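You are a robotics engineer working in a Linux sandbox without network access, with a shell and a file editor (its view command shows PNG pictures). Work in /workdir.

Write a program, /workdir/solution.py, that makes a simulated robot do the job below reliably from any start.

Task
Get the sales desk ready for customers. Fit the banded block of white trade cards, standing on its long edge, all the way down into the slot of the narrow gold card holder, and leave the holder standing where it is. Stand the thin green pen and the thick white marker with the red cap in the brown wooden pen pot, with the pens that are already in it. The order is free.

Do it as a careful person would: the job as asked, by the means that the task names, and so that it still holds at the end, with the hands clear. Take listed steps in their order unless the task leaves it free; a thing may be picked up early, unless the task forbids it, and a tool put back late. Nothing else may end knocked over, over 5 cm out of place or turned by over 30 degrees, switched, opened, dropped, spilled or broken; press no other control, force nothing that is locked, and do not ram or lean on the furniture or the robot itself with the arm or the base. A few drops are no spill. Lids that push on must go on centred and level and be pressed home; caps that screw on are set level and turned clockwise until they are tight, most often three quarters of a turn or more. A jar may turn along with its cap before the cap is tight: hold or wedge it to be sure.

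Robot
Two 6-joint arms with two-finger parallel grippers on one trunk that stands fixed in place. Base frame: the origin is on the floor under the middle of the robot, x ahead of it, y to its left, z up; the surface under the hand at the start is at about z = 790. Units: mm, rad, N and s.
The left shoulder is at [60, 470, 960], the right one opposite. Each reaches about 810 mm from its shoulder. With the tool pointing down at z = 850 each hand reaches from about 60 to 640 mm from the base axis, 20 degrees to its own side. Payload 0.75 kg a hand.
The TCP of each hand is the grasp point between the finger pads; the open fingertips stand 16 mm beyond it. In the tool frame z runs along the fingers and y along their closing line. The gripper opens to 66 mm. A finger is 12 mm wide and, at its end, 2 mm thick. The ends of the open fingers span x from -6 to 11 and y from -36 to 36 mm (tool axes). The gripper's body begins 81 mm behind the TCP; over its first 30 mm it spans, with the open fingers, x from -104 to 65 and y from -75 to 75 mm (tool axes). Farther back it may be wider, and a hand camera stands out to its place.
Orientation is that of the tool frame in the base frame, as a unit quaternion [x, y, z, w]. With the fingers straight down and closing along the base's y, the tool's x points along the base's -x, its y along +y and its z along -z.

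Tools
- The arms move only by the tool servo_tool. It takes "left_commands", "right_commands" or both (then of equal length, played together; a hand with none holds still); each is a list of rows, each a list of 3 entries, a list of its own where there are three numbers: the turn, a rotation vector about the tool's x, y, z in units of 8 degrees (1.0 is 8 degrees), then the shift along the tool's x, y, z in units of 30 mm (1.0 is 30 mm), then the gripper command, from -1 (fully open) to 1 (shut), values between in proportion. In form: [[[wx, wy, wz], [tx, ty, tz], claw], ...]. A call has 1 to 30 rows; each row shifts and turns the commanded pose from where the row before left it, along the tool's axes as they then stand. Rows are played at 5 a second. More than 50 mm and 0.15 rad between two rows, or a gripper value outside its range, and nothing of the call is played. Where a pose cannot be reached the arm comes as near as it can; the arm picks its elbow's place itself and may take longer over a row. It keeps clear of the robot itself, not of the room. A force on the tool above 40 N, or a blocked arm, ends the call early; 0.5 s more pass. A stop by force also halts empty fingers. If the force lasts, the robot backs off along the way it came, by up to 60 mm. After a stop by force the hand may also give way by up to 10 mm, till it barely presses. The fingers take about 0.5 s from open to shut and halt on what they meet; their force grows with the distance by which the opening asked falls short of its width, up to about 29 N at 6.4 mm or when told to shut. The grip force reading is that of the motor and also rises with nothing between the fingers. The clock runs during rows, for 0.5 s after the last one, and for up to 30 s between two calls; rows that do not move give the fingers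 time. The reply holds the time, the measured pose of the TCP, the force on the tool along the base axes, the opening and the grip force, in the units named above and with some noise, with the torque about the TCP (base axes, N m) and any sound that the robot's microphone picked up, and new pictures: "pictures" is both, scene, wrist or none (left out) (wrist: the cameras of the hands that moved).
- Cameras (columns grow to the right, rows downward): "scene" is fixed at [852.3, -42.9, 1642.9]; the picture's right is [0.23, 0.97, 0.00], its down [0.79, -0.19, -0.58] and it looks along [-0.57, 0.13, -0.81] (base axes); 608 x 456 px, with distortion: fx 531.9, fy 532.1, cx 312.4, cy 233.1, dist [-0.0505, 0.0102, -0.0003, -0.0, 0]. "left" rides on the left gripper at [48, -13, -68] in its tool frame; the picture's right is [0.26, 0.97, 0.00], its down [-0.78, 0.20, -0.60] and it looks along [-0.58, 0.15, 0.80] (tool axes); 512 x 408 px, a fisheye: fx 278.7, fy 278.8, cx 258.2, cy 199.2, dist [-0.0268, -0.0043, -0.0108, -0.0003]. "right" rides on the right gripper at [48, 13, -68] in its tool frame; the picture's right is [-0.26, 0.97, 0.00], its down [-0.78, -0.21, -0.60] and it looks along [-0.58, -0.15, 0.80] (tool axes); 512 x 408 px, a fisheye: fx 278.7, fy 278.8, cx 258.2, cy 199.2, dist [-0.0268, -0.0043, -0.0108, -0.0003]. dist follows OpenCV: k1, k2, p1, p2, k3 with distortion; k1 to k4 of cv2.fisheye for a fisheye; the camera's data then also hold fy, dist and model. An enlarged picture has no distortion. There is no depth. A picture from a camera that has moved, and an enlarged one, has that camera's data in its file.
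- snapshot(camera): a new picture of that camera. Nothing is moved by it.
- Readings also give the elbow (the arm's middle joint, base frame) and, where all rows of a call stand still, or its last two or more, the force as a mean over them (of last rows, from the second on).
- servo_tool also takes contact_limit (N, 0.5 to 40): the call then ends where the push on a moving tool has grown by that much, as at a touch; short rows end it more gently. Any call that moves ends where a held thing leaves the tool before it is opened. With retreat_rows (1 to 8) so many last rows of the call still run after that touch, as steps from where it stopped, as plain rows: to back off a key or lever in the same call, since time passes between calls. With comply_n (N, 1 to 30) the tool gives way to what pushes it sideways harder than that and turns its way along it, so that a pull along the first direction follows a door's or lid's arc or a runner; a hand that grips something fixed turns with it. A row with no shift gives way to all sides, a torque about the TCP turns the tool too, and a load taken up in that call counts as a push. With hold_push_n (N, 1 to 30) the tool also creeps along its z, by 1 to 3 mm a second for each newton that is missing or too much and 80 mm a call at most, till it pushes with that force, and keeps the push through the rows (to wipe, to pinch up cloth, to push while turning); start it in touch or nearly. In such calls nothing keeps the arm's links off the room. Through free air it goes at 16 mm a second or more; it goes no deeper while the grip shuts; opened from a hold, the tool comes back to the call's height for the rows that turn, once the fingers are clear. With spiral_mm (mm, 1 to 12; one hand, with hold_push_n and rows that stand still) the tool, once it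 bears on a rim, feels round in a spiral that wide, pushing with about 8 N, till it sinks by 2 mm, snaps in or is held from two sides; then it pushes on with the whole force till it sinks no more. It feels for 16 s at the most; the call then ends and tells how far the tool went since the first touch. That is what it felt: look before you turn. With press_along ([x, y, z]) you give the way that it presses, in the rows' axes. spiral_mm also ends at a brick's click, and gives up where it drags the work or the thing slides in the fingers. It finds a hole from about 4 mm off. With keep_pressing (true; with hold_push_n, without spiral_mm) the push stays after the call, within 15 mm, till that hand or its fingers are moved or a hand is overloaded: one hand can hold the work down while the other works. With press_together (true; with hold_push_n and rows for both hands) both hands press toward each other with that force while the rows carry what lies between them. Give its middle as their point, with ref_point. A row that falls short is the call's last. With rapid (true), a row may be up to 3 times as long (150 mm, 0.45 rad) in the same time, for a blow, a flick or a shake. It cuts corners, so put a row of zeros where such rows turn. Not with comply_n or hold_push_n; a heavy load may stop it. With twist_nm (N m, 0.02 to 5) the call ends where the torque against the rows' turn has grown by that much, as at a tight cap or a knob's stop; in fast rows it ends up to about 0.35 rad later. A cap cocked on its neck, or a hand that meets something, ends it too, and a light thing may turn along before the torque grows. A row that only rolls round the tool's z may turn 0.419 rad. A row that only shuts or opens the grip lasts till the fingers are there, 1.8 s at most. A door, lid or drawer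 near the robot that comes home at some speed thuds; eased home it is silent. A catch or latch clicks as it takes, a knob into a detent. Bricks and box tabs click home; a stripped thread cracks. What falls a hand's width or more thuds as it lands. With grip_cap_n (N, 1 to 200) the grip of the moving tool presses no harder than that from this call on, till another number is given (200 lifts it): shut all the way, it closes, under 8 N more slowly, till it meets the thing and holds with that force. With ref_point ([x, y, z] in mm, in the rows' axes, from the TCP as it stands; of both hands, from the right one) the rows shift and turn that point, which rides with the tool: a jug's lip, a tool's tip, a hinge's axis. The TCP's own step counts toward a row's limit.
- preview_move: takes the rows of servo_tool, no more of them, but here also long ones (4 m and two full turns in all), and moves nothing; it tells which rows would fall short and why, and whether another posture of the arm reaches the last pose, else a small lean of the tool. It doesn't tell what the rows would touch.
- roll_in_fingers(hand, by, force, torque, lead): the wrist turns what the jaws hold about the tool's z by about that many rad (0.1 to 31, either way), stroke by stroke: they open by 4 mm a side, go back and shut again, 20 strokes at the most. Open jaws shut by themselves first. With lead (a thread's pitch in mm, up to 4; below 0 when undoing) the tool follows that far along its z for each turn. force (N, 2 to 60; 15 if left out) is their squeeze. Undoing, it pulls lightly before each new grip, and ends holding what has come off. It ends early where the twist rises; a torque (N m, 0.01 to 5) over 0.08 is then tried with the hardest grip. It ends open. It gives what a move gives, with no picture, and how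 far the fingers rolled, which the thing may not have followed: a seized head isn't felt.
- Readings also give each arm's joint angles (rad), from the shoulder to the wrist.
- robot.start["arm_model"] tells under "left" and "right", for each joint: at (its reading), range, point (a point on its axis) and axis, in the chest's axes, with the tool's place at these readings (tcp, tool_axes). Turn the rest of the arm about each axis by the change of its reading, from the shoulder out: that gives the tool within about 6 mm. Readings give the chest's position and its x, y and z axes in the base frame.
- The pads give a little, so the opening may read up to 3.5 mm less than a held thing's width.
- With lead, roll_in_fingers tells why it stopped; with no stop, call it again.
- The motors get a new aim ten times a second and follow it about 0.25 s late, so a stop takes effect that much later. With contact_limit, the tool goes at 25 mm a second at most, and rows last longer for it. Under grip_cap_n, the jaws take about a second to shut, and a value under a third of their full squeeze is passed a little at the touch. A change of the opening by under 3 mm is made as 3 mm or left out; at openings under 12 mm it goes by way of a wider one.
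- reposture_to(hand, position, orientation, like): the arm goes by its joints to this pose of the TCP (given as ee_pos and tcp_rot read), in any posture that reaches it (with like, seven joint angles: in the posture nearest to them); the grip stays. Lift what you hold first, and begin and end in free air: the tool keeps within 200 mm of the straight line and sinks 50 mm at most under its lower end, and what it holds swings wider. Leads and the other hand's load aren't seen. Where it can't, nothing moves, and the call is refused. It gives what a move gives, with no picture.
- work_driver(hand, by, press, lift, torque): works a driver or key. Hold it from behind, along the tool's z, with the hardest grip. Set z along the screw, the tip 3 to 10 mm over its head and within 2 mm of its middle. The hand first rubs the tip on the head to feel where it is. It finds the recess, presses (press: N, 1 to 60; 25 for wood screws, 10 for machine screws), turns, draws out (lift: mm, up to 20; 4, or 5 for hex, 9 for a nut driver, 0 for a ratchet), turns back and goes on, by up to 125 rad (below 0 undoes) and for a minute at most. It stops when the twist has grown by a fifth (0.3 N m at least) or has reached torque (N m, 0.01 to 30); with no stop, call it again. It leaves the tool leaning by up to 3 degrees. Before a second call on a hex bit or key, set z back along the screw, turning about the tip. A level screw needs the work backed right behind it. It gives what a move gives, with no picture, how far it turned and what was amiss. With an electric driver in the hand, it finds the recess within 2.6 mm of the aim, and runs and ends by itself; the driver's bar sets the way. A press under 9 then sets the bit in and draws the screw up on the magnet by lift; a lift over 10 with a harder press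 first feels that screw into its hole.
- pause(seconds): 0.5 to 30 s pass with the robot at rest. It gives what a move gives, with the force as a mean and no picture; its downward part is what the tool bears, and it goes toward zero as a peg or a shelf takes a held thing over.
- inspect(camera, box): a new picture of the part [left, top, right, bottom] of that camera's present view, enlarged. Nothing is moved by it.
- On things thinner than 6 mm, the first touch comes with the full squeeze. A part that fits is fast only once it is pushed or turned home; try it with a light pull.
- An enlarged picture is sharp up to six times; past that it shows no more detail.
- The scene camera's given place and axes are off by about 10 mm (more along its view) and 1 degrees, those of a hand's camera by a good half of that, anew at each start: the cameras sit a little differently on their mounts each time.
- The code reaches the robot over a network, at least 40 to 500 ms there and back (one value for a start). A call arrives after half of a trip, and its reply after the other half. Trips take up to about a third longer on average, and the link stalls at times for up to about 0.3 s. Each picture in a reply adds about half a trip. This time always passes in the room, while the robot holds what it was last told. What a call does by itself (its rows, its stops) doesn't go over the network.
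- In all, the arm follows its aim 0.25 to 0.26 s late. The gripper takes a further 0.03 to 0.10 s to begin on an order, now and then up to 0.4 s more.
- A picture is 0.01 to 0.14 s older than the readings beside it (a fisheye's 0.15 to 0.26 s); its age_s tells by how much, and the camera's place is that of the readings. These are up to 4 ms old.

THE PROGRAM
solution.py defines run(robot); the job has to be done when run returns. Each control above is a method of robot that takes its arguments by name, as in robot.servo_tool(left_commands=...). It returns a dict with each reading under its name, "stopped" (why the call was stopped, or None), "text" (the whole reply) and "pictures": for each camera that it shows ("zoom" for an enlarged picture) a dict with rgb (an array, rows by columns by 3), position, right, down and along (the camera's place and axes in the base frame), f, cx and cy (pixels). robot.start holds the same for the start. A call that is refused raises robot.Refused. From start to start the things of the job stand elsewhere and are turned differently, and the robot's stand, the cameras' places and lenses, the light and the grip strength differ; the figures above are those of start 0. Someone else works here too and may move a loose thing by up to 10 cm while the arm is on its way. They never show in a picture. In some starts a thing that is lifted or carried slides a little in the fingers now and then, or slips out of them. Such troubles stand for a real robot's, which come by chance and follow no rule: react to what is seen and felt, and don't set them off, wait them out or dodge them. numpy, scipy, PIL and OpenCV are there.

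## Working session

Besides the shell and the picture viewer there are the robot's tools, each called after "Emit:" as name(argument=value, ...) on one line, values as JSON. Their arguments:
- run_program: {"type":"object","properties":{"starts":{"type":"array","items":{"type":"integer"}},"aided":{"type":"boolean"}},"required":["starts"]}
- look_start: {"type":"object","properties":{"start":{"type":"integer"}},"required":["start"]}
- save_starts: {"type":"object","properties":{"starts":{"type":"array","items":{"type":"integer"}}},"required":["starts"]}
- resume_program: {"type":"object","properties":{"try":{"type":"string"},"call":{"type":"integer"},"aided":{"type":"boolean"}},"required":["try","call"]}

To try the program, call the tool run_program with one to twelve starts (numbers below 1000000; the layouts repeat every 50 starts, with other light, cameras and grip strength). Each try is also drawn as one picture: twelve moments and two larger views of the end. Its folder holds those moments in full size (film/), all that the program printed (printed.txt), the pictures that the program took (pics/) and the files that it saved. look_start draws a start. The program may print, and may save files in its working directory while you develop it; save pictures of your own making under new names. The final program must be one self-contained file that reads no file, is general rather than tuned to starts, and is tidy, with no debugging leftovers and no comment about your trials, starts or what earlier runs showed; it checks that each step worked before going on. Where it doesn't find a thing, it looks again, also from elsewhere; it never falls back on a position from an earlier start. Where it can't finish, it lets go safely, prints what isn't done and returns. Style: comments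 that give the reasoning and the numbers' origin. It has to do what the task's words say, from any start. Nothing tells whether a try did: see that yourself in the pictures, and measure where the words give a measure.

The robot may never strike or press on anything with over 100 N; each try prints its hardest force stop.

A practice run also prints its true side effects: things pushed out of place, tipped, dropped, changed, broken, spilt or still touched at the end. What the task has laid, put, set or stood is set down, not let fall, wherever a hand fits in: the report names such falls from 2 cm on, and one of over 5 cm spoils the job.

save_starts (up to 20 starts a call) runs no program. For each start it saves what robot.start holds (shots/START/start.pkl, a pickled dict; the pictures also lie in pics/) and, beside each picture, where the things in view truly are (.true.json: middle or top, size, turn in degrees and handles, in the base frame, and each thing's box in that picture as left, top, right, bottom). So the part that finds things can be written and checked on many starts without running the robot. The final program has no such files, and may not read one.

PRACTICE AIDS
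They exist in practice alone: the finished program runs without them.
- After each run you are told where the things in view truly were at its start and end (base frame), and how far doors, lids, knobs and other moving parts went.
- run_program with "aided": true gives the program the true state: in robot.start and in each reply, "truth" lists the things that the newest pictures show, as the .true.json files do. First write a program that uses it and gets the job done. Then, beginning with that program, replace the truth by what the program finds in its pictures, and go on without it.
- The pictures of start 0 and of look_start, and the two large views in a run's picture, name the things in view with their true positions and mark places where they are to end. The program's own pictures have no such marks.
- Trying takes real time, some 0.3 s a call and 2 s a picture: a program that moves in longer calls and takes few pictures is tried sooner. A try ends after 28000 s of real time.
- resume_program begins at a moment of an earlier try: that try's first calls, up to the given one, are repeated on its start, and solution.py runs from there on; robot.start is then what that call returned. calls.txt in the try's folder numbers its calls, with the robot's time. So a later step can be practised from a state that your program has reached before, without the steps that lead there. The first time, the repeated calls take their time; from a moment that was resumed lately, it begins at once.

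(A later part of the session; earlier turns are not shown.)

```bash
cd /workdir; cat src/50_rig.py
```

```text
# ---------------------------------------------------------------------------------------------------
# Arms and cameras
# ---------------------------------------------------------------------------------------------------

OPEN = 66.0
# Friction holds a joint until its command leads it by this much, and by 0.08 degrees more for each N m
# that it bears: half the width of the loops that the joints' readings show in slow moves to and fro.
DEAD_BAND = np.array([0.14, 0.51, 0.08, 0.18, 0.19, 0.14]) * DEG


def hand_solid(gap):
    """What a hand hides from a camera: the fingers, made a little stouter, and the body."""
    fingers = [(finger(side, max(gap - 2, 0), 62) * [1.1, 1.03, 1] + [0, 0, 1], "dark") for side in (-1, 1)]
    return Solid(fingers + [(box((-104, 40), (-30, 30), (-200, -81)), "dark"),
                            (box((-25, 25), (-75, 75), (-125, -81)), "dark")])


def hand_balls(gap):
    """Balls (x, y, z, radius) that cover a hand. Those of the body stand 5 mm or more outside it."""
    balls = []
    for depth, side in itertools.product((1, 4, 8, 13, 20, 28, 38, 50, 65), (-1, 1)):
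        inner, outer = 0.3 + 0.076 * depth, 1.7 + 0.4 * depth
        radius = (outer - inner) / 2
        balls += [(x, side * (gap / 2 + inner + radius), 16 - depth, radius)
                  for x in np.linspace(-2 - 0.32 * depth + radius, 8 + 0.21 * depth - radius, 3)]
    balls += [(x, y, -98, 22) for x, y in grid(np.linspace(-87, 48, 5), np.linspace(-58, 58, 5))]
    return np.array(balls + [(50, 0, -82, 30), (-20, 0, -150, 70), (0, 0, -205, 55)])


def resample(chain, postures):
    """Postures along a path through `postures`, one for each row, which slow down toward every corner."""
    path = []
    for a, b in zip(postures, postures[1:]):
        shares = np.linspace(0, 1, 61)
        tools = chain.tool(a + shares[:, None] * (b - a))
        turns = np.linalg.norm(np.diff(tools[:, :3, :3], axis=0), axis=(1, 2)) / np.sqrt(2)
        lengths = np.maximum(np.linalg.norm(np.diff(tools[:, :3, 3], axis=0), axis=1), 270 * turns)
        lengths = np.r_[0, np.cumsum(np.maximum(lengths, 2.5 * abs(b - a).max()) + 1e-6)]
        # Steps grow from 8 to 30 mm (or 0.11 rad), well inside what a row may do.
        rate = 1 / np.minimum(30, 8 + 0.5 * np.minimum(lengths, lengths[-1] - lengths))
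        rows = np.r_[0, np.cumsum(np.diff(lengths) * (rate[1:] + rate[:-1]) / 2)]
        count = int(rows[-1]) + 1
        path += [a + share * (b - a) for share in np.interp(np.arange(1, count + 1) * rows[-1] / count, rows, shares)]


class Arm:
    """Moves one hand by its true pose, as the survey knows it."""

    def __init__(self, rig, side):
        self.rig, self.side, self.chain = rig, side, rig.survey.chains[side]
        self.play = rig.survey.play()
        self.aim = self.reading()  # the commanded pose, which the rows move on from
        self.lead = np.zeros(6)  # by how much each joint's command is ahead of it
        self.claw = -1.0

    def reading(self):
        return from_quaternion(self.rig.reply[f"{self.side}_tcp_rot"], self.rig.reply[f"{self.side}_ee_pos"])

    def joints(self):
        return np.array(self.rig.reply[f"{self.side}_joint angles"])[Chain.REAL]

    def gap(self):
        return self.rig.reply[f"{self.side}_finger_gap"]

    def error(self):
        return self.rig.survey.error(self.side, self.joints(), self.play)

    def posture(self):
        return self.joints() + self.error()

    def pose(self):
        return self.chain.tool(self.posture())

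    def command(self, poses):
        """Lead the commanded pose through `poses`, in rows within the limits of 50 mm and 0.15 rad."""
        poses = [pose for a, b in zip([self.aim, *poses], poses) for pose in line(a, b, 36)]
        for first in range(0, len(poses), 30):
            rows = []
            for pose in poses[first:first + 30]:
                step = (untwist(inverse(self.aim) @ pose) / np.repeat([8 * DEG, 30], 3)).round(6).tolist()
                rows.append([step[:3], step[3:], self.claw])
                self.aim = pose
            stopped = self.rig.call("servo_tool", **{f"{self.side}_commands": rows})["stopped"]
            if stopped:
                self.aim, self.lead = self.reading(), np.zeros(6)
                raise Setback(f"the {self.side} arm was stopped: {stopped}")

    def grip(self, gap):
        self.claw = float(np.clip(1 - 2 * gap / OPEN, -1, 1))
        self.command([self.aim] * 2)

    def relax(self):
        """Take the lead off the joints. Under it they would creep on by a millimetre a second."""
        if self.lead.any():
            joints, self.lead = self.chain.nearest(self.aim, self.joints()) - self.lead, np.zeros(6)
            self.command([self.chain.tool(joints)])

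    def follow(self, postures, learning, limit):
        """Play true postures, one a row, with each joint's command a dead band ahead of it.

        Of what each joint misses in the end, up to `limit`, the share `learning` is put down to the
        commanded pose not being where it was thought to be.
        """
        goals, leads = [self.joints()], []
        held, way, error = self.joints(), np.zeros(6), self.error()
        for posture in postures:
            goal = posture - self.rig.survey.error(self.side, posture - error, self.play)
            moving = abs(goal - held) > 0.06 * DEG  # one step of the readings
            way, held = np.where(moving, np.sign(goal - held), way), np.where(moving, goal, held)
            goals.append(goal)
            leads.append(way * (DEAD_BAND + 0.08 * DEG * abs(self.chain.loads(goal))))
        commands = np.array(goals) + [leads[0], *leads]  # the first row only takes up the slack
        self.command(self.chain.tool(commands))
        miss, self.lead = self.joints() - goals[-1], leads[-1]
        if abs(miss).max() < 0.5:
            self.aim = self.chain.tool(commands[-1] + learning * np.clip(miss, -limit, limit))
        else:
            # Passing a straight wrist, the arm has chosen the flipped posture.
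            self.rig.call("reposture_to", hand=self.side, position=self.aim[:3, 3].tolist(),
                          orientation=to_quaternion(self.aim), like=np.insert(goals[-1], 2, 0).tolist())

    def travel(self, postures):
        """Go through free air along true postures."""
        self.play = self.rig.survey.play()
        self.follow(resample(self.chain, [self.posture(), *postures]), 0.8, np.inf)

    def slide(self, target, step=7.0):
        """Move straight to a true pose. A hand that is held up must not learn to push much harder."""
        postures = [self.posture()]
        for pose in line(self.pose(), target, step):
            postures.append(self.chain.nearest(pose, postures[-1]))
        self.follow(postures[1:], 0.5, 0.6 * DEG)

    def above(self, target):
        return self.pose()[2, 3] - target[2, 3]

    def miss(self, target):
        """How far the hand is to the side of a pose. An angle counts by what it does at a pen's foot."""
        pose = self.pose()
        return max(np.linalg.norm((pose - target)[:2, 3]), 110 * apart(pose, target)[1])

    def settle(self, target, tolerance):
        """Line the hand up over a place. Each correction scatters by 1 to 2 mm, so it gets less fussy."""
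        for allowed in tolerance * np.array([1, 1.2, 1.5, 2]):
            if self.miss(target) < allowed and -3 < self.above(target) < 12:
                break
            self.slide(shift(z=np.clip(self.above(target), 0, 4)) @ target)

    def lower(self, target):
        """Go down in short stages, so that a hand that meets something can't press hard or stray far.

        The arm gives 1 mm for each 1.3 N, and a free hand ends within 2 or 3 mm of its aim.
        """
        stages = line(self.pose(), target, 20)
        for stage, slack in zip(stages, [4] * (len(stages) - 1) + [2]):
            self.slide(stage)
            if slack < self.above(stage) < 9:
                self.slide(stage)
            if self.above(stage) > 5 or self.miss(stage) > 8:
                raise Setback(f"the {self.side} hand is held up on its way down")


class Rig:
    """The two arms, the three cameras and the survey that ties them together."""

    def __init__(self, robot):
        self.robot, self.reply = robot, robot.start
        self.survey = Survey({side: Chain(side, robot.start) for side in SIDES})
        self.arms = {side: Arm(self, side) for side in SIDES}
        self.cameras, self.desk_colours, self.first_views = {}, {}, {}
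        for source in ("scene", *SIDES):
            picture = robot.start["pictures"][source]
            pose = shift(*picture["position"])
            left, _, right = np.linalg.svd(np.transpose([picture[axis] for axis in ("right", "down", "along")]))
            pose[:3, :3] = left @ right
            if source == "scene":
                self.cameras[source] = self.survey.frame(pose, spread(1.6, (12, 12, 20)))
            else:
                mount = inverse(self.arms[source].reading()) @ pose
                self.cameras[source] = self.survey.frame(mount, spread(0.7, 6), source)
            self.first_views[source] = self.develop(source, picture)

    def call(self, name, **arguments):
        try:
            reply = getattr(self.robot, name)(**arguments)
        except self.robot.Refused as refusal:
            raise Setback(f"{name} was refused: {refusal}") from refusal
        if "left_ee_pos" in reply:
            self.reply = reply
        return reply

    def rest(self):
        """Bring both arms to a standstill. That also outlasts the age of a picture, up to 0.26 s."""
        for arm in self.arms.values():
            arm.relax()

    def stances(self):
        return {side: Stance(arm.joints(), arm.play) for side, arm in self.arms.items()}

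    def pose(self, frame, stances=None):
        return self.survey.locate(frame, stances or self.stances())[0]

    def develop(self, source, picture):
        view = View(source, picture, self.stances())
        colour = view.desk_colour(self.pose(self.cameras[source]), self.desk_colours.get(source))
        self.desk_colours.setdefault(source, colour)
        view.classify(colour)
        return view

    def snapshot(self, source):
        self.rest()
        return self.develop(source, self.call("snapshot", camera=source)["pictures"][source])

    def zoom(self, source, points):
        """An enlarged picture of the part of a camera's view that holds `points` (in the camera's frame)."""
        self.rest()
        whole = self.first_views[source]
        pixels = whole.pixels(points)
        low, high = np.maximum(pixels.min(0), 0), np.minimum(pixels.max(0), whole.size - 1)
        if (high - low).max() > 260:
            return self.snapshot(source)
        half = max((high - low).max() / 2, 40)  # six times is as far as enlarging helps
        middle = np.clip((low + high) / 2, half, whole.size - 1 - half)
        corners = [int(value) for value in (*(middle - half), *(middle + half))]
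        return self.develop(source, self.call("inspect", camera=source, box=corners)["pictures"]["zoom"])
```

```bash
cd /workdir; cat src/60_planner.py
```

```text
# ---------------------------------------------------------------------------------------------------
# Clearances, routes, grasps and places
# ---------------------------------------------------------------------------------------------------

DESK_MIDDLE = np.array([480.0, 0.0, DESK])  # of the part that both hands reach
FAR = 40.0  # clearances aren't worked out beyond this
FOREARM_BALLS = grid((60, 130, 200), [0], [0], [50])

# A box with rounded edges. With `ring`, its x is the distance from a circle of that radius: a tube.
# A loose one may be nudged aside if there is no other way.
Obstacle = namedtuple("Obstacle", "pose half rounding ring loose", defaults=(0, 0, False))
# Poses to choose from, each with a cost. Grasps are poses of the tool in the thing's frame.
Options = namedtuple("Options", "poses costs")
# The tool's pose at the touch, the height from which it comes down, and the posture up there.
Move = namedtuple("Move", "cost side tool height posture")
Plan = namedtuple("Plan", "cost pick grasp width put last")


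def block_obstacle(pose, corners):
    low, high = corners.min(0), corners.max(0)
    return Obstacle(pose @ shift(*(low + high) / 2), (high - low) / 2)


def along(point, direction):
    """The pose at a point whose x axis has that direction."""
    x, y, z = direction.T
    return shift(*point.T) @ turn("z", np.arctan2(y, x)) @ turn("y", -np.arctan2(z, np.hypot(x, y)))


def rod_obstacle(a, b, radius, loose=False):
    return Obstacle(along((a + b) / 2, b - a), np.array([np.linalg.norm(b - a) / 2, 0, 0]), radius, 0, loose)


def clearance(poses, balls, obstacles, floor=DESK):
    """For each pose, the least distance of the balls that it carries from the obstacles and the floor."""
    result = np.empty(len(poses))
    for first in range(0, len(poses), 2000):
        points = apply(poses[first:first + 2000].astype(np.float32), balls[:, :3].astype(np.float32))
        gaps = np.minimum(points[..., 2] - balls[:, 3] - floor, FAR)
        x, y, z = np.moveaxis(points, -1, 0).copy()
        for pose, half, rounding, ring, loose in obstacles:
            size = abs(pose[:3, :3]) @ (half + [ring, ring, 0]) + rounding + FAR + balls[:, 3:]
            near = (abs(x - pose[0, 3]) < size[:, 0]) & (abs(y - pose[1, 3]) < size[:, 1])
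            near = np.nonzero(near & (z < pose[2, 3] + size[:, 2]))
            local = apply(inverse(pose), points[near])
            if ring:
                local[:, 0], local[:, 1] = np.hypot(local[:, 0], local[:, 1]) - ring, 0
            outside = abs(local) - half
            distance = np.linalg.norm(np.maximum(outside, 0), axis=1) + np.minimum(outside.max(1), 0)
            distance -= rounding + balls[near[1], 3]
            if loose:
                distance = 1.1 + 2 * np.logaddexp(0, (distance - 1.1) / 2)  # as tight as may be, but never shut
            gaps[near] = np.minimum(gaps[near], distance)
        result[first:first + 2000] = gaps.min(1)
    return result


def tightness(gaps):
    """The cost of a clearance. Things are placed to about 2 mm, so 9 mm are plenty and 1 mm is the least."""
    return np.where(gaps > 1, 16 * ramp(gaps, 9, 0) ** 2, np.inf)


def carried(pose, balls):
    return np.c_[apply(pose, balls[:, :3]), balls[:, 3]]


def find_route(arm, goal, balls, obstacles):
    """The shortest of some joint paths to a posture that is clear: straight, or raised and drawn in."""
    start, chain = arm.posture(), arm.chain
    # Leaning the shoulder back lifts the hand; bending the elbow with it draws the hand in.
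    lifts = [np.array([0, -back, bend * back, 0, 0, 0])
             for back, bend in itertools.product((0.1, 0.2, 0.35, 0.55, 0.8), (0, 0.5, 1))]
    routes = [[start, goal]] + [[start, (start + goal) / 2 + lift, goal] for lift in lifts]
    routes += [[start, start + a, goal + b, goal] for a, b in itertools.product([np.zeros(6), *lifts], repeat=2)]
    weights = np.array([1, 1, 0.7, 0.3, 0.3, 0.2])
    best, best_excess = None, -np.inf
    for route in sorted(routes, key=lambda r: np.linalg.norm(np.diff(r, axis=0) * weights, axis=1).sum()):
        if (np.array(route[1:]) < chain.low + 0.02).any() or (np.array(route[1:]) > chain.high - 0.02).any():
            continue
        tools = chain.tool(np.vstack([np.linspace(a, b, 4 + int(abs(b - a).max() / 0.03))
                                      for a, b in zip(route, route[1:])]))
        gaps = clearance(tools, balls, obstacles)
        gone = np.r_[0, np.cumsum(np.linalg.norm(np.diff(tools[:, :3, 3], axis=0), axis=1))]
        # At speed the hand is up to 20 mm off its path. Near its ends the path is as tight as they are.
        needed = np.minimum(25, np.minimum(gaps[0] + 0.15 * gone, gaps[-1] + 0.15 * (gone[-1] - gone)) - 2)
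        excess = (gaps - needed).min()
        if excess > best_excess:
            best, best_excess = route, excess
        if excess >= 0:
            break
    if best_excess < -10:
        raise Setback(f"no clear way for the {arm.side} arm")
    return best[1:]


def rate(chain, tools, height, balls, obstacles, backing=False):
    """Cost of coming straight down by `height` to each tool pose, and the posture at the top."""
    (_, low), (postures, high) = chain.solve(tools), chain.solve(shift(z=height) @ tools)
    both = np.maximum(low, high)
    costs, postures = both.min(1), postures[np.arange(len(tools)), both.argmin(1)]
    checks = [(shift(z=z), np.eye(4)) for z in np.linspace(0, height, 2 + int(height / 40))]
    checks += [(np.eye(4), shift(z=-z)) for z in (20, 45) if backing]
    # The elbow is up, so the forearm lies no lower than the line from the wrist to the shoulder.
    wrists = apply(tools, [0, 0, -chain.hand])
    worst = tightness(clearance(along(wrists, chain.shoulder - wrists), FOREARM_BALLS, obstacles))
    for before, after in checks:
        open_ = np.isfinite(costs + worst)
        # The fingertips are meant to reach the desk, so for this purpose it lies 9 mm lower.
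        gaps = clearance(before @ tools[open_] @ after, balls, obstacles, DESK - 9)
        worst[open_] = np.maximum(worst[open_], tightness(gaps))
    return costs + worst, postures


def pinch(point, tilt, flip, depth):
    """The tool pose, closing along y, whose fingertips reach `depth` past a point; tilt 0 is from above.

    The middle of the fingertips lies 3 mm along the tool's x.
    """
    return shift(*point) @ turn("y", tilt) @ turn("z", flip) @ turn("x", np.pi) @ shift(-3, 0, depth - 16)


class Kind:
    """How one sort of thing lies, is gripped and is put in its place."""

    name = home = None
    rests = ()  # its poses on a level surface, those that are closest to its goal first
    height = entry = None  # from how high it is lowered into its place, and where it is about to enter
    balls = None

    def grasps(self, rest):
        """Options for a thing that lies in `rest`, and the width that they grip."""
        raise NotImplementedError

    def places(self):
        """Options for its pose in the frame of the thing that it goes into."""
        raise NotImplementedError

    def is_seated(self, pose):
        """Is this pose, in the frame of the thing that it goes into, all the way in?"""
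        raise NotImplementedError

    def nearest_rest(self, pose):
        return max(self.rests, key=lambda rest: rest[2, :3] @ pose[2, :3])


class Cards(Kind):
    name, home = "cards", "holder"
    # On a long edge, on an end and on a face; either way up.
    rests = [shift(z=height) @ turn(axis, angle * DEG) for height, axis, angle in (
        (27, "x", 0), (27, "x", 180), (45, "y", 90), (45, "y", -90), (10, "x", 90), (10, "x", -90))]
    height, entry = HOLDER_TOP + 12, HOLDER_TOP + 4
    balls = np.c_[np.vstack([grid((-45, 45), (-10, 10), np.linspace(-27, 27, 10)),
                             grid(np.linspace(-30, 30, 5), (-10, 10), (-27, 0, 27))]), np.zeros(70)]

    def grasps(self, rest):
        """A toppled block is stood on an end and then on its edge, each time by a hand tilted half way."""
        up, level = rest[2, :3].round(), inverse(rest) @ shift(*rest[:3, 3])
        halfway = np.array([35, 45, 55]) * DEG
        tilts = around(50, 10) * DEG if up[2] else up[0] * halfway if up[0] else np.r_[halfway, -halfway]
        poses, costs = [], []
        for tilt, flip in itertools.product(tilts, (0, np.pi)):
            if up[1]:
                poses.append(level @ pinch((24 * np.sign(tilt), 0, 0), tilt, flip, 3))
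            else:
                # The fingers reach 15 mm down the faces, which keeps them 12 mm above the holder's low walls.
                # A tilted hand grips toward the end on its own side, so that its body clears the block.
                poses.append((level if up[2] else np.eye(4)) @ pinch((20 * np.sin(tilt), 0, 17), tilt, flip, 5))
            costs.append(2 * (tilt / (45 * DEG)) ** 2 if up[2] else 0)
        return Options(np.array(poses), np.array(costs)), 54.0 if up[1] else 20.0

    def places(self):
        # Out at the end of an arm's reach, the block has to go in leaning; let go, it rights itself.
        lean, side, drop, over, flip = grid(around(20, 4) * DEG, around(10, 1), (0, 7, 14), (0, np.pi), (0, np.pi)).T
        lowest = 27 * np.cos(lean) + 10 * abs(np.sin(lean))
        poses = shift(0, side, HOLDER_FLOOR + lowest + drop) @ turn("x", lean + over) @ turn("z", flip)
        return Options(poses, abs(lean) / (3 * DEG) + 1.0 * drop)

    def is_seated(self, pose):
        # Caught on the rim, it would stand 27 mm higher at one end or at both.
        ends = apply(pose, [[-45, 0, 0], [45, 0, 0]])
        return (abs(ends - [0, 0, HOLDER_FLOOR + 27]) < [62, 15, 13]).all() and abs(pose[2, 2]) > 0.9


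class Pen(Kind):
    """A round thing with its length along x. `ends` are (x, cost) of the grips that let it hang down."""

    home = "pot"
    height, entry = 162.0, POT_RIM + 5  # the former lifts the foot 15 mm over the tops of the pens in the pot

    def __init__(self, name, radius, ends):
        self.name, self.radius, self.ends, self.rests = name, radius, ends, [shift(z=radius)]
        self.length = 2 * SHAPES[name].high[0]
        spots = np.linspace(-1, 1, 17) * (self.length / 2 - radius)
        self.balls = np.c_[spots, np.zeros((17, 2)), np.full(17, radius)]

    def grasps(self, rest):
        poses, costs = [], []
        for (x, cost), tilt, flip in itertools.product([*self.ends, (0, 0)], around(45, 15) * DEG, (0, np.pi)):
            # The lower corner of the 10 mm wide fingertips stops half a millimetre over the desk.
            depth = (self.radius - 0.5 - 5 * abs(np.sin(tilt))) / np.cos(tilt)
            poses.append(pinch((x, 0, 0), tilt, flip, depth))
            costs.append(cost + 1.5 * (tilt / (45 * DEG)) ** 2 + 3 * ramp(depth, 4, 1))
        return Options(np.array(poses), np.array(costs)), 2 * self.radius

    def places(self):
        # Upright or leaning a little outward, as it will stand once it is let go.
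        poses, costs = [], []
        for azimuth, out, lean, drop, end in itertools.product(
                circle(10), POT_INSIDE - self.radius - np.array([4.5, 7, 10, 15]), (0, 2 * DEG), (3, 10), (-1, 1)):
            poses.append(turn("z", azimuth) @ shift(out, 0, POT_FLOOR + drop) @ turn("y", lean)
                         @ shift(z=self.length / 2) @ turn("y", end * np.pi / 2))
            costs.append(0.2 * drop - lean / (3 * DEG))
        return Options(np.array(poses), np.array(costs))

    def is_seated(self, pose):
        return np.hypot(*pose[:2, 3]) < POT_OUTSIDE and pose[2, 3] < POT_FLOOR + self.length / 2 + 20


KINDS = (Cards(), Pen("marker", 8.7, ((-57, 0), (55, 0.5))), Pen("pen", 5.0, ((-51, 0), (47, 3))))
PICK_HEIGHT = 45.0
PICK_ROOM, RELEASE_ROOM = 24.0, 7.0  # by how much the fingers open wider than the thing
ANY_TILT = (0, 8, -8, 16, -16, 30, -30, 50, -50)
RELAY_COST = 7.0  # a stop on the desk counts as much as passing something at 3 mm
DEAD_END_COST = 60.0  # for a stop from which one more move doesn't get the thing home: the last choice


class Planner:
    """Finds the cheapest way to bring one thing home, with stops on the desk to change the grasp."""

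    def __init__(self, kind, chains, obstacles, home, free_spots):
        self.kind, self.chains, self.obstacles, self.free_spots = kind, chains, obstacles, free_spots
        self.known_stations = {}
        poses, costs = kind.places()
        poses = home @ poses
        for z in np.linspace(0, kind.height, 7):
            costs = costs + tightness(clearance(shift(z=z) @ poses, kind.balls, obstacles, 0)) * (1 if z == 0 else 0.05)
        if isinstance(kind, Pen):
            # Keep the best two places in each sector of the pot; at each the hand may face any way.
            azimuths = np.arctan2(*(poses[:, :2, 3] - home[:2, 3]).T)
            sectors = np.round(azimuths / (20 * DEG)) + 100 * (poses[:, 2, 0] > 0)
            order = np.argsort(costs)
            keep = np.concatenate([order[sectors[order] == sector][:2] for sector in np.unique(sectors)])
            poses = (poses[keep][:, None] @ turn("x", circle(10))).reshape(-1, 4, 4)
            costs = np.repeat(costs[keep], len(circle(10)))
        self.places = Options(poses[np.isfinite(costs)], costs[np.isfinite(costs)])

    def best(self, side, options, grasp, height, gap, backing=False):
        """The best move of a hand with this grasp to one of the thing's poses in `options`."""
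        tools = options.poses @ grasp
        usable = tools[:, 2, 2] < -0.3  # the fingers point downward
        if not usable.any():
            return Move(np.inf, side, None, height, None)
        costs, postures = rate(self.chains[side], tools[usable], height, hand_balls(min(gap, OPEN)), self.obstacles,
                               backing)
        costs = costs + options.costs[usable]
        return Move(costs.min(), side, tools[usable][costs.argmin()], height, postures[costs.argmin()])

    def homing(self, side, grasp, width):
        return self.best(side, self.places, grasp, self.kind.height, width + RELEASE_ROOM / 2, True)

    def stations(self, rest):
        """Poses on the bare desk, each with the cost of bringing the thing home from there."""
        spots, costs = self.free_spots
        yaws = circle(15)
        poses = (shift(*spots.T, DESK)[:, None] @ turn("z", yaws) @ rest).reshape(-1, 4, 4)
        room = clearance(poses, self.kind.balls, self.obstacles, 0)
        costs = np.repeat(costs, len(yaws)) + 3 * ramp(room, FAR, 20) + RELAY_COST
        poses, costs = poses[room > 20], costs[room > 20]
        grasps, width = self.kind.grasps(rest)
        onward = DEAD_END_COST + 0.03 * np.linalg.norm(poses[:, :3, 3] - DESK_MIDDLE, axis=1)
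        for side in SIDES:
            homing = grasps.costs + [self.homing(side, grasp, width).cost for grasp in grasps.poses]
            for g in np.argsort(homing)[:min(8, np.isfinite(homing).sum())]:
                picking, _ = rate(self.chains[side], poses @ grasps.poses[g], PICK_HEIGHT,
                                  hand_balls(min(width + PICK_ROOM, OPEN)), self.obstacles)
                onward = np.minimum(onward, picking + homing[g])
        # The best ones may all be out of the first hand's reach, so a sample of the others stays too.
        order = np.argsort(costs + onward)
        keep = np.r_[order[:400], order[400::5]]
        return Options(poses[keep], (costs + onward)[keep])

    def stop(self, side, grasp, width, tilts=(0,)):
        """The best move to a station, in the first way of resting that this grasp allows.

        A thing that has turned in the fingers may have to come down tilted, with one end first.
        """
        index = int(np.argmax([(rest @ grasp)[2, 2] < -0.5 for rest in self.kind.rests]))
        if index not in self.known_stations:
            self.known_stations[index] = self.stations(self.kind.rests[index])
        poses, costs = self.known_stations[index]
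        for tilt in tilts:
            tipped = twist([*grasp[:3, 1] * tilt * DEG, 0, 0, 0])
            lift = -apply(self.kind.rests[index] @ tipped, SHAPES[self.kind.name].corners)[:, 2].min()
            options = Options(shift(z=lift * bool(tilt)) @ poses @ tipped, costs + abs(tilt))
            move = self.best(side, options, grasp, PICK_HEIGHT, width + PICK_ROOM)
            if np.isfinite(move.cost):
                break
        return move

    def onward(self, side, grasp, width, tilts):
        """The best move of a hand that holds the thing so, and whether that brings it home."""
        homing = self.homing(side, grasp, width)
        stop = self.stop(side, grasp, width, tilts) if tilts and homing.cost > RELAY_COST else homing
        return (stop, False) if stop.cost < homing.cost else (homing, True)

    def pick(self, pose):
        """The best pick of the thing at `pose`, with the move that is to follow."""
        rest = self.kind.nearest_rest(pose)
        grasps, width = self.kind.grasps(rest)
        # A hand that leans sideways reaches farther. The thing turns to match the fingers as they shut.
        leans = around(20, 5) * DEG
        picks = []
        for side, (grasp, cost) in itertools.product(SIDES, zip(*grasps)):
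            axis = np.cross(grasp[:3, 1], rest[2, :3])
            poses = np.array([pose @ twist([*axis * lean, 0, 0, 0]) for lean in leans])
            move = self.best(side, Options(poses, cost + abs(leans) / (2.5 * DEG)), grasp, PICK_HEIGHT,
                             width + PICK_ROOM)
            if np.isfinite(move.cost):
                picks.append((move, grasp))
        best = Plan(np.inf, None, None, None, None, None)
        for relay in (False, True):
            for move, grasp in sorted(picks, key=lambda each: each[0].cost):
                # A way with a stop has two more moves, which seldom cost less than 9 with the last one.
                if move.cost + relay * (RELAY_COST + 9) < best.cost:
                    put, last = self.onward(move.side, grasp, width, (0,) * relay)
                    if move.cost + put.cost < best.cost:
                        best = Plan(move.cost + put.cost, move, grasp, width, put, last)
        if not np.isfinite(best.cost):
            raise Setback(f"no hand can bring the {self.kind.name} to the {self.kind.home}")
        return best
```

```bash
cd /workdir; cat src/70_scout.py
```

```text
# ---------------------------------------------------------------------------------------------------
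# Finding and measuring the things
# ---------------------------------------------------------------------------------------------------

# The plane in front of the robot, as far as the hands can work, in steps of half the thinnest thing's width.
AREA_XS, AREA_YS = np.arange(200, 760, 5), np.arange(-560, 480, 5)
AREA = grid(AREA_XS, AREA_YS)
# Directions round the pot, and points on a pen that leans on the rim there: it stands 12 mm from the
# middle, leans out by 11 degrees and ends 35 mm over the rim.
POT_AZIMUTHS = circle(3)
POT_PEN_HEIGHTS = np.array([11, 124, 131, 138, 145, 150])
POT_PENS = apply(turn("z", POT_AZIMUTHS), np.c_[12 + 0.194 * (POT_PEN_HEIGHTS - POT_FLOOR), [0] * 6, POT_PEN_HEIGHTS])

# The best match of a thing's template near its expected place: the move (x, y, yaw) that leads there,
# the share of the thing that the camera can see, how well that share matches (1 = perfectly), and how
# well the worst of its paints does.
Glimpse = namedtuple("Glimpse", "view move exposed quality weakest")


class Thing:
    """Its frame is None while it is lost. `rest` is its pose on the plane in which it is free to move."""

    def __init__(self, name, rests=(np.eye(4),)):
        self.name, self.shape, self.rests = name, SHAPES[name], rests
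        self.frame, self.rest = None, rests[0]

    def hand(self):
        return self.frame and self.frame.side


class Scout:
    def __init__(self, rig):
        self.rig, self.survey = rig, rig.survey
        self.things = {name: Thing(name) for name in ("holder", "pot")}
        self.things.update({kind.name: Thing(kind.name, kind.rests) for kind in KINDS})
        self.wide_views = list(rig.first_views.values())
        # For each direction round the pot: 0 where no pen leans, else how much another look there is worth.
        self.pot_doubts = np.ones(len(POT_AZIMUTHS))
        self.monitor = None

    def pose(self, name):
        return self.rig.pose(self.things[name].frame)

    def desk_in(self, view):
        return inverse(self.rig.pose(self.rig.cameras[view.source], view.stances)) @ shift(z=DESK)

    def expect(self, thing, pose, rest, degrees, millimetres, side=None, loose=1):
        """Start afresh from a guess that is this good within the plane of `rest`, and tight across it."""
        axes = abs(rest[:3, :3].T)
        sigmas = spread(axes @ [0.3 * loose, 0.3 * loose, degrees], axes @ [millimetres, millimetres, 0.4 * loose])
        thing.frame, thing.rest = self.survey.frame(pose, sigmas, side), rest
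        if thing.name == "pot":
            self.pot_doubts[:] = 1

    def moved(self, thing, move):
        return self.survey.local(thing.frame) @ inverse(thing.rest) @ planar(*move) @ thing.rest

    def cover(self, source, thing, stances):
        """A test for points in a camera's frame: does a hand or another thing hide them?"""
        camera = self.rig.pose(self.rig.cameras[source], stances)
        solids = [(other.shape, self.rig.pose(other.frame, stances))
                  for other in self.things.values() if other.frame and other is not thing]
        for side, arm in self.rig.arms.items():
            joints, play = stances[side]
            solids.append((hand_solid(arm.gap()), arm.chain.tool(joints + self.survey.error(side, joints, play))))
        if self.monitor is not None:
            solids.append((MONITOR, self.monitor))
        solids = [(solid, inverse(pose) @ camera) for solid, pose in solids]
        return lambda points: np.any([solid.cast(pose[:3, 3], apply(pose, points))[0] < 0.997
                                      for solid, pose in solids], axis=0)

    def in_sight(self, source, thing, stances, points):
        """Which of some points, in a camera's frame, are in its view and not hidden by anything else."""
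        whole = self.rig.first_views[source]
        return whole.shows(whole.pixels(points)) & (points[:, 2] > 20) & ~self.cover(source, thing, stances)(points)

    def exposed(self, source, thing, stances):
        """The share of a thing that a camera can see, and the template of that share."""
        pose, _ = self.survey.relate(self.rig.cameras[source], thing.frame, stances)
        points, layers, weights = thing.shape.template(inverse(pose)[:3, 3])
        weights = weights * self.in_sight(source, thing, stances, apply(pose, points))
        share = weights[layers < len(PAINTS)].sum()
        return share, (points, layers, weights / max(share, 0.01))

    def glimpse(self, thing, source, reach=None, least=0.3):
        """Search a close-up for a thing, around where it is expected. None if too little of it would show."""
        self.rig.rest()
        shape, stances = thing.shape, self.rig.stances()
        exposed, template = self.exposed(source, thing, stances)
        if exposed < least:
            return None
        pose, sigmas = self.survey.expect(self.rig.cameras[source], thing.frame, stances)
        swing = 10 * DEG if reach else min(3 * abs(thing.rest[2, :3]) @ sigmas[:3] + 4 * DEG, 35 * DEG)
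        reach = reach or min(3 * sigmas[3:].max() + 7, 70)
        margin = 0.7 * reach + (45 if thing.name == "pot" else 5)  # the pens in the pot are wanted too
        view = self.rig.zoom(source, apply(pose, grid(*zip(shape.low - margin, shape.high + margin))))
        yaws = [0.0] if thing.name == "pot" else around(swing, 4 * DEG)
        plane, spots = pose @ inverse(thing.rest), grid(around(reach, 3), around(reach, 3))
        quality, *move = view.search(shape, plane, thing.rest, spots, yaws, 3, 2, template)[0]
        points, layers, weights = template
        ratings = view.rate(apply(plane @ planar(*move) @ thing.rest, points), layers)
        shares, sums = (np.bincount(layers, values)[:len(PAINTS)] for values in (weights, weights * ratings))
        return Glimpse(view, move, exposed, quality, (sums[shares > 0.05] / shares[shares > 0.05]).min())

    def measure(self, thing, source, reach=None, strict=False):
        """Look at a thing where it is expected. True: measured. False: it isn't there. None: can't tell.

        A mere candidate is judged strictly: most of it has to show, with each of its paints.
        """
        glimpse = self.glimpse(thing, source, reach, 0.5 if strict else 0.3)
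        if glimpse is None:
            return None
        view, camera = glimpse.view, self.rig.cameras[source]
        pose, sigmas = self.survey.expect(camera, thing.frame, view.stances)
        promising = glimpse.quality > 0.55 and glimpse.weakest > 0.3 if strict else glimpse.quality > 0.45
        fit = self.outline(thing, glimpse, pose, sigmas) if promising else None
        if fit is None or fit.share < (0.55 if strict else 0.45) or fit.count < 25:
            return False if glimpse.exposed > 0.5 and glimpse.quality < 0.45 else None
        sighting = self.survey.sighting(camera, thing.frame, view.stances, fit)
        x, y, yaw = glimpse.move
        far = np.hypot(x, y) > 3 * sigmas[3:].max() + 3 or abs(yaw) > 3 * abs(thing.rest[2, :3]) @ sigmas[:3] + 4 * DEG
        if far and self.survey.surprise(sighting) > 40:
            self.expect(thing, self.moved(thing, glimpse.move), thing.rest, 6, 15, thing.hand())
            sighting = sighting._replace(thing=thing.frame)
        self.survey.add(sighting)
        if thing.name == "pot":
            self.note_gaps(view)
        return True

    def outline(self, thing, glimpse, expected, sigmas):
        """The best of several edge fits, from where the template matched and from where it was expected."""
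        found = expected @ inverse(thing.rest) @ planar(*glimpse.move) @ thing.rest
        doubt = np.minimum(1.5 * sigmas, spread(3, 15)) + spread(0.4, 1.5)
        hidden = self.cover(glimpse.view.source, thing, glimpse.view.stances)
        fits = [glimpse.view.fit(thing.shape, start, doubt, hidden, window)
                for start, window in ((found, 5), (found, 2.5), (found, 1.2), (expected, 2.5))]
        return max((fit for fit in fits if fit), key=lambda fit: fit.share * fit.count ** 0.3, default=None)

    def hunt(self, thing, view, rests):
        """Search a whole picture for a thing on the desk, and take a closer look at the best candidates."""
        plane, desk_top = self.desk_in(view), self.desk_top()
        yaws = [0.0] if thing.name == "pot" else circle(10)
        candidates = []
        for rest in rests:
            spots = view.likely(thing.shape, plane, rest, desk_top)
            if len(spots):
                candidates += [(*found, rest) for found in view.search(thing.shape, plane, rest, spots, yaws, 5, 5)]
        for score, x, y, yaw, rest in sorted(candidates, key=lambda each: -each[0])[:4]:
            if score > 0.2:
                self.expect(thing, shift(z=DESK) @ planar(x, y, yaw) @ rest, rest, 10, 60)
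                if self.measure(thing, view.source, reach=12, strict=True):
                    return True
        thing.frame = None
        return False

    def search(self, thing, sources):
        """Hunt for a thing with these cameras: as it last stood and, failing that, toppled."""
        first = [thing.rest if any(thing.rest is rest for rest in thing.rests) else thing.rests[0]]
        others = [rest for rest in thing.rests if rest is not first[0]]
        snapshot = cache(self.rig.snapshot)
        return any(self.hunt(thing, snapshot(source), rests) for rests in (first, others) for source in sources)

    def measure_fingers(self, side):
        """The open fingers in the first picture tell where on the hand its camera sits."""
        view, camera = self.rig.first_views[side], self.rig.cameras[side]
        frame = self.survey.frame(np.eye(4), spread(0.01, 0.01), side)
        pose, sigmas = self.survey.expect(camera, frame, view.stances)

        def beyond_tips(points):
            return apply(inverse(pose), points)[:, 2] < -12

        starts = [pose @ shift(x, y) for x, y in grid((-7, 0, 7), (-7, 0, 7))]
        fits = [view.fit(FINGERS, start, sigmas, beyond_tips, 7) for start in starts]
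        fit = max((fit for fit in fits if fit), key=lambda fit: fit.count, default=None)
        if fit and fit.share > 0.4:
            self.survey.add(self.survey.sighting(camera, frame, view.stances, fit))

    def find_monitor(self):
        """The monitor is where all wide pictures together show the most of a dark panel on a foot."""
        spots = grid(np.arange(500, 950, 10), np.arange(-550, 200, 15))
        tiles, scores = np.floor(spots / [60, 150]), np.zeros(len(spots))
        for view, tile in itertools.product(self.wide_views, np.unique(tiles, axis=0)):
            group = (tiles == tile).all(1)
            scores[group] += view.match(MONITOR, self.desk_in(view), np.eye(4), spots[group], 0)
        self.monitor = shift(*spots[scores.argmax()], DESK)

    def against_desk(self, source, stances):
        """For each direction round the pot: would a camera see a pen that leans there against the desk?"""
        pot = self.things["pot"]
        pose, _ = self.survey.relate(self.rig.cameras[source], pot.frame, stances)
        eye, tops = inverse(pose)[:3, 3], POT_PENS[:, 3]
        clear = (unit(eye - tops)[:, 2] > 0.35) & (pot.shape.cast(eye, tops)[1] == MISS)
        return clear & self.in_sight(source, pot, stances, apply(pose, tops))

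    def note_gaps(self, view):
        """No pen leans where something pale shows through. A shiny clip is pale too, but under 4 mm wide."""
        pose, _ = self.survey.relate(self.rig.cameras[view.source], self.things["pot"].frame, view.stances)
        seen = apply(pose, POT_PENS[:, 1:5])
        pixels = view.pixels(seen)
        pale = view.colours[PAINT["desk"]] + view.colours[PAINT["white"]] > 40
        room = sample(cv2.distanceTransform(pale.astype(np.uint8), cv2.DIST_L2, 5), pixels)
        free = (room * np.linalg.norm(seen, axis=2) / view.lens["f"] > 2) & view.shows(pixels)
        self.pot_doubts *= (free.sum(1) < 2) * np.where(self.against_desk(view.source, view.stances), 0.25, 1)

    def pot_pens(self):
        """Rods, in the pot's frame, wherever a pen may lean.

        A pen's half width and the 2 mm above put its middle over 9 degrees from a gap. Where the gaps
        that different views show have eaten into it, it is still in the middle between them.
        """
        away = abs(wrap(POT_AZIMUTHS[:, None] - POT_AZIMUTHS[self.pot_doubts == 0])).min(1, initial=np.pi).round(4)
        middle = (away > 4 * DEG) & (away >= np.roll(away, 1)) & (away >= np.roll(away, -1))
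        return POT_PENS[(away > 10 * DEG) | middle][:, [0, -1]]

    def bare_desk(self):
        """A map of the area that is 1 where wide pictures show the bare desk. Specks of its colour don't count."""
        bare = np.zeros(len(AREA), bool)
        for view in self.wide_views:
            pixels = view.pixels(apply(self.desk_in(view), np.c_[AREA, np.zeros(len(AREA))]))
            bare |= (view.paint(PAINT["desk"], pixels[None])[0] > 0.5) & view.shows(pixels)
        bare = bare.reshape(len(AREA_XS), -1).astype(np.uint8)
        return cv2.morphologyEx(bare, cv2.MORPH_OPEN, np.ones((7, 7), np.uint8))

    def desk_top(self):
        """The spots within the outline of the desk: pale drawers and the floor beside it can mimic the cards."""
        _, patches, statistics, _ = cv2.connectedComponentsWithStats(self.bare_desk())
        sizes = statistics[:, cv2.CC_STAT_AREA] * (np.arange(len(statistics)) > 0)
        hull = ConvexHull(AREA[(sizes >= 0.15 * sizes.max())[patches.ravel()]])
        return AREA[(AREA @ hull.equations[:, :2].T + hull.equations[:, 2] < 1).all(1)]

    def free_spots(self):
        """Places with bare desk all round them, each with a cost that keeps away from the desk's edges."""
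        bare = np.pad(binary_fill_holes(self.bare_desk()), 1).astype(np.uint8)  # the holes are things and glints
        inland = 5 * cv2.distanceTransform(bare, cv2.DIST_L2, 5)[1:-1, 1:-1].ravel()
        keep = (inland >= 80) & (AREA % 30 == 0).all(1) & (abs(AREA[:, 1]) < 220)
        return AREA[keep], 3 * ramp(inland[keep], 130, 80)

    def obstacles(self, without=None):
        """The robot's stand, the monitor and the things on the desk. The goods behind the pot are fenced off."""
        obstacles = [block_obstacle(np.eye(4), box((-300, 190), (-700, 700), (0, 900)))]
        if self.monitor is not None:
            obstacles += [block_obstacle(self.monitor, corners) for corners, _ in MONITOR.parts]
        for name, thing in self.things.items():
            if not thing.frame or thing.hand() or name == without:
                continue
            pose = self.pose(name)
            if name == "holder":
                obstacles += [block_obstacle(pose, corners) for corners in HOLDER_PARTS[:5]]
            elif name == "pot":
                half = np.array([POT_OUTSIDE - POT_INSIDE, 0, POT_RIM]) / 2
                obstacles.append(Obstacle(pose @ shift(z=half[2]), half, 0, POT_INSIDE + half[0]))
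                obstacles += [rod_obstacle(*apply(pose, ends), 5.5, True) for ends in self.pot_pens()]
                obstacles.append(block_obstacle(shift(*pose[:3, 3]), box((50, 400), (70, 600), (0, 400))))
            elif name == "cards":
                obstacles.append(block_obstacle(pose, thing.shape.corners))
            else:
                # One that stands in the pot has leant over a little since it was let go.
                (length, radius, _), standing = thing.shape.high, abs(pose[2, 0]) > 0.7
                ends = apply(pose, [[radius - length, 0, 0], [length - radius, 0, 0]])
                obstacles.append(rod_obstacle(*ends, radius + 5 * standing, standing))
        return obstacles
```

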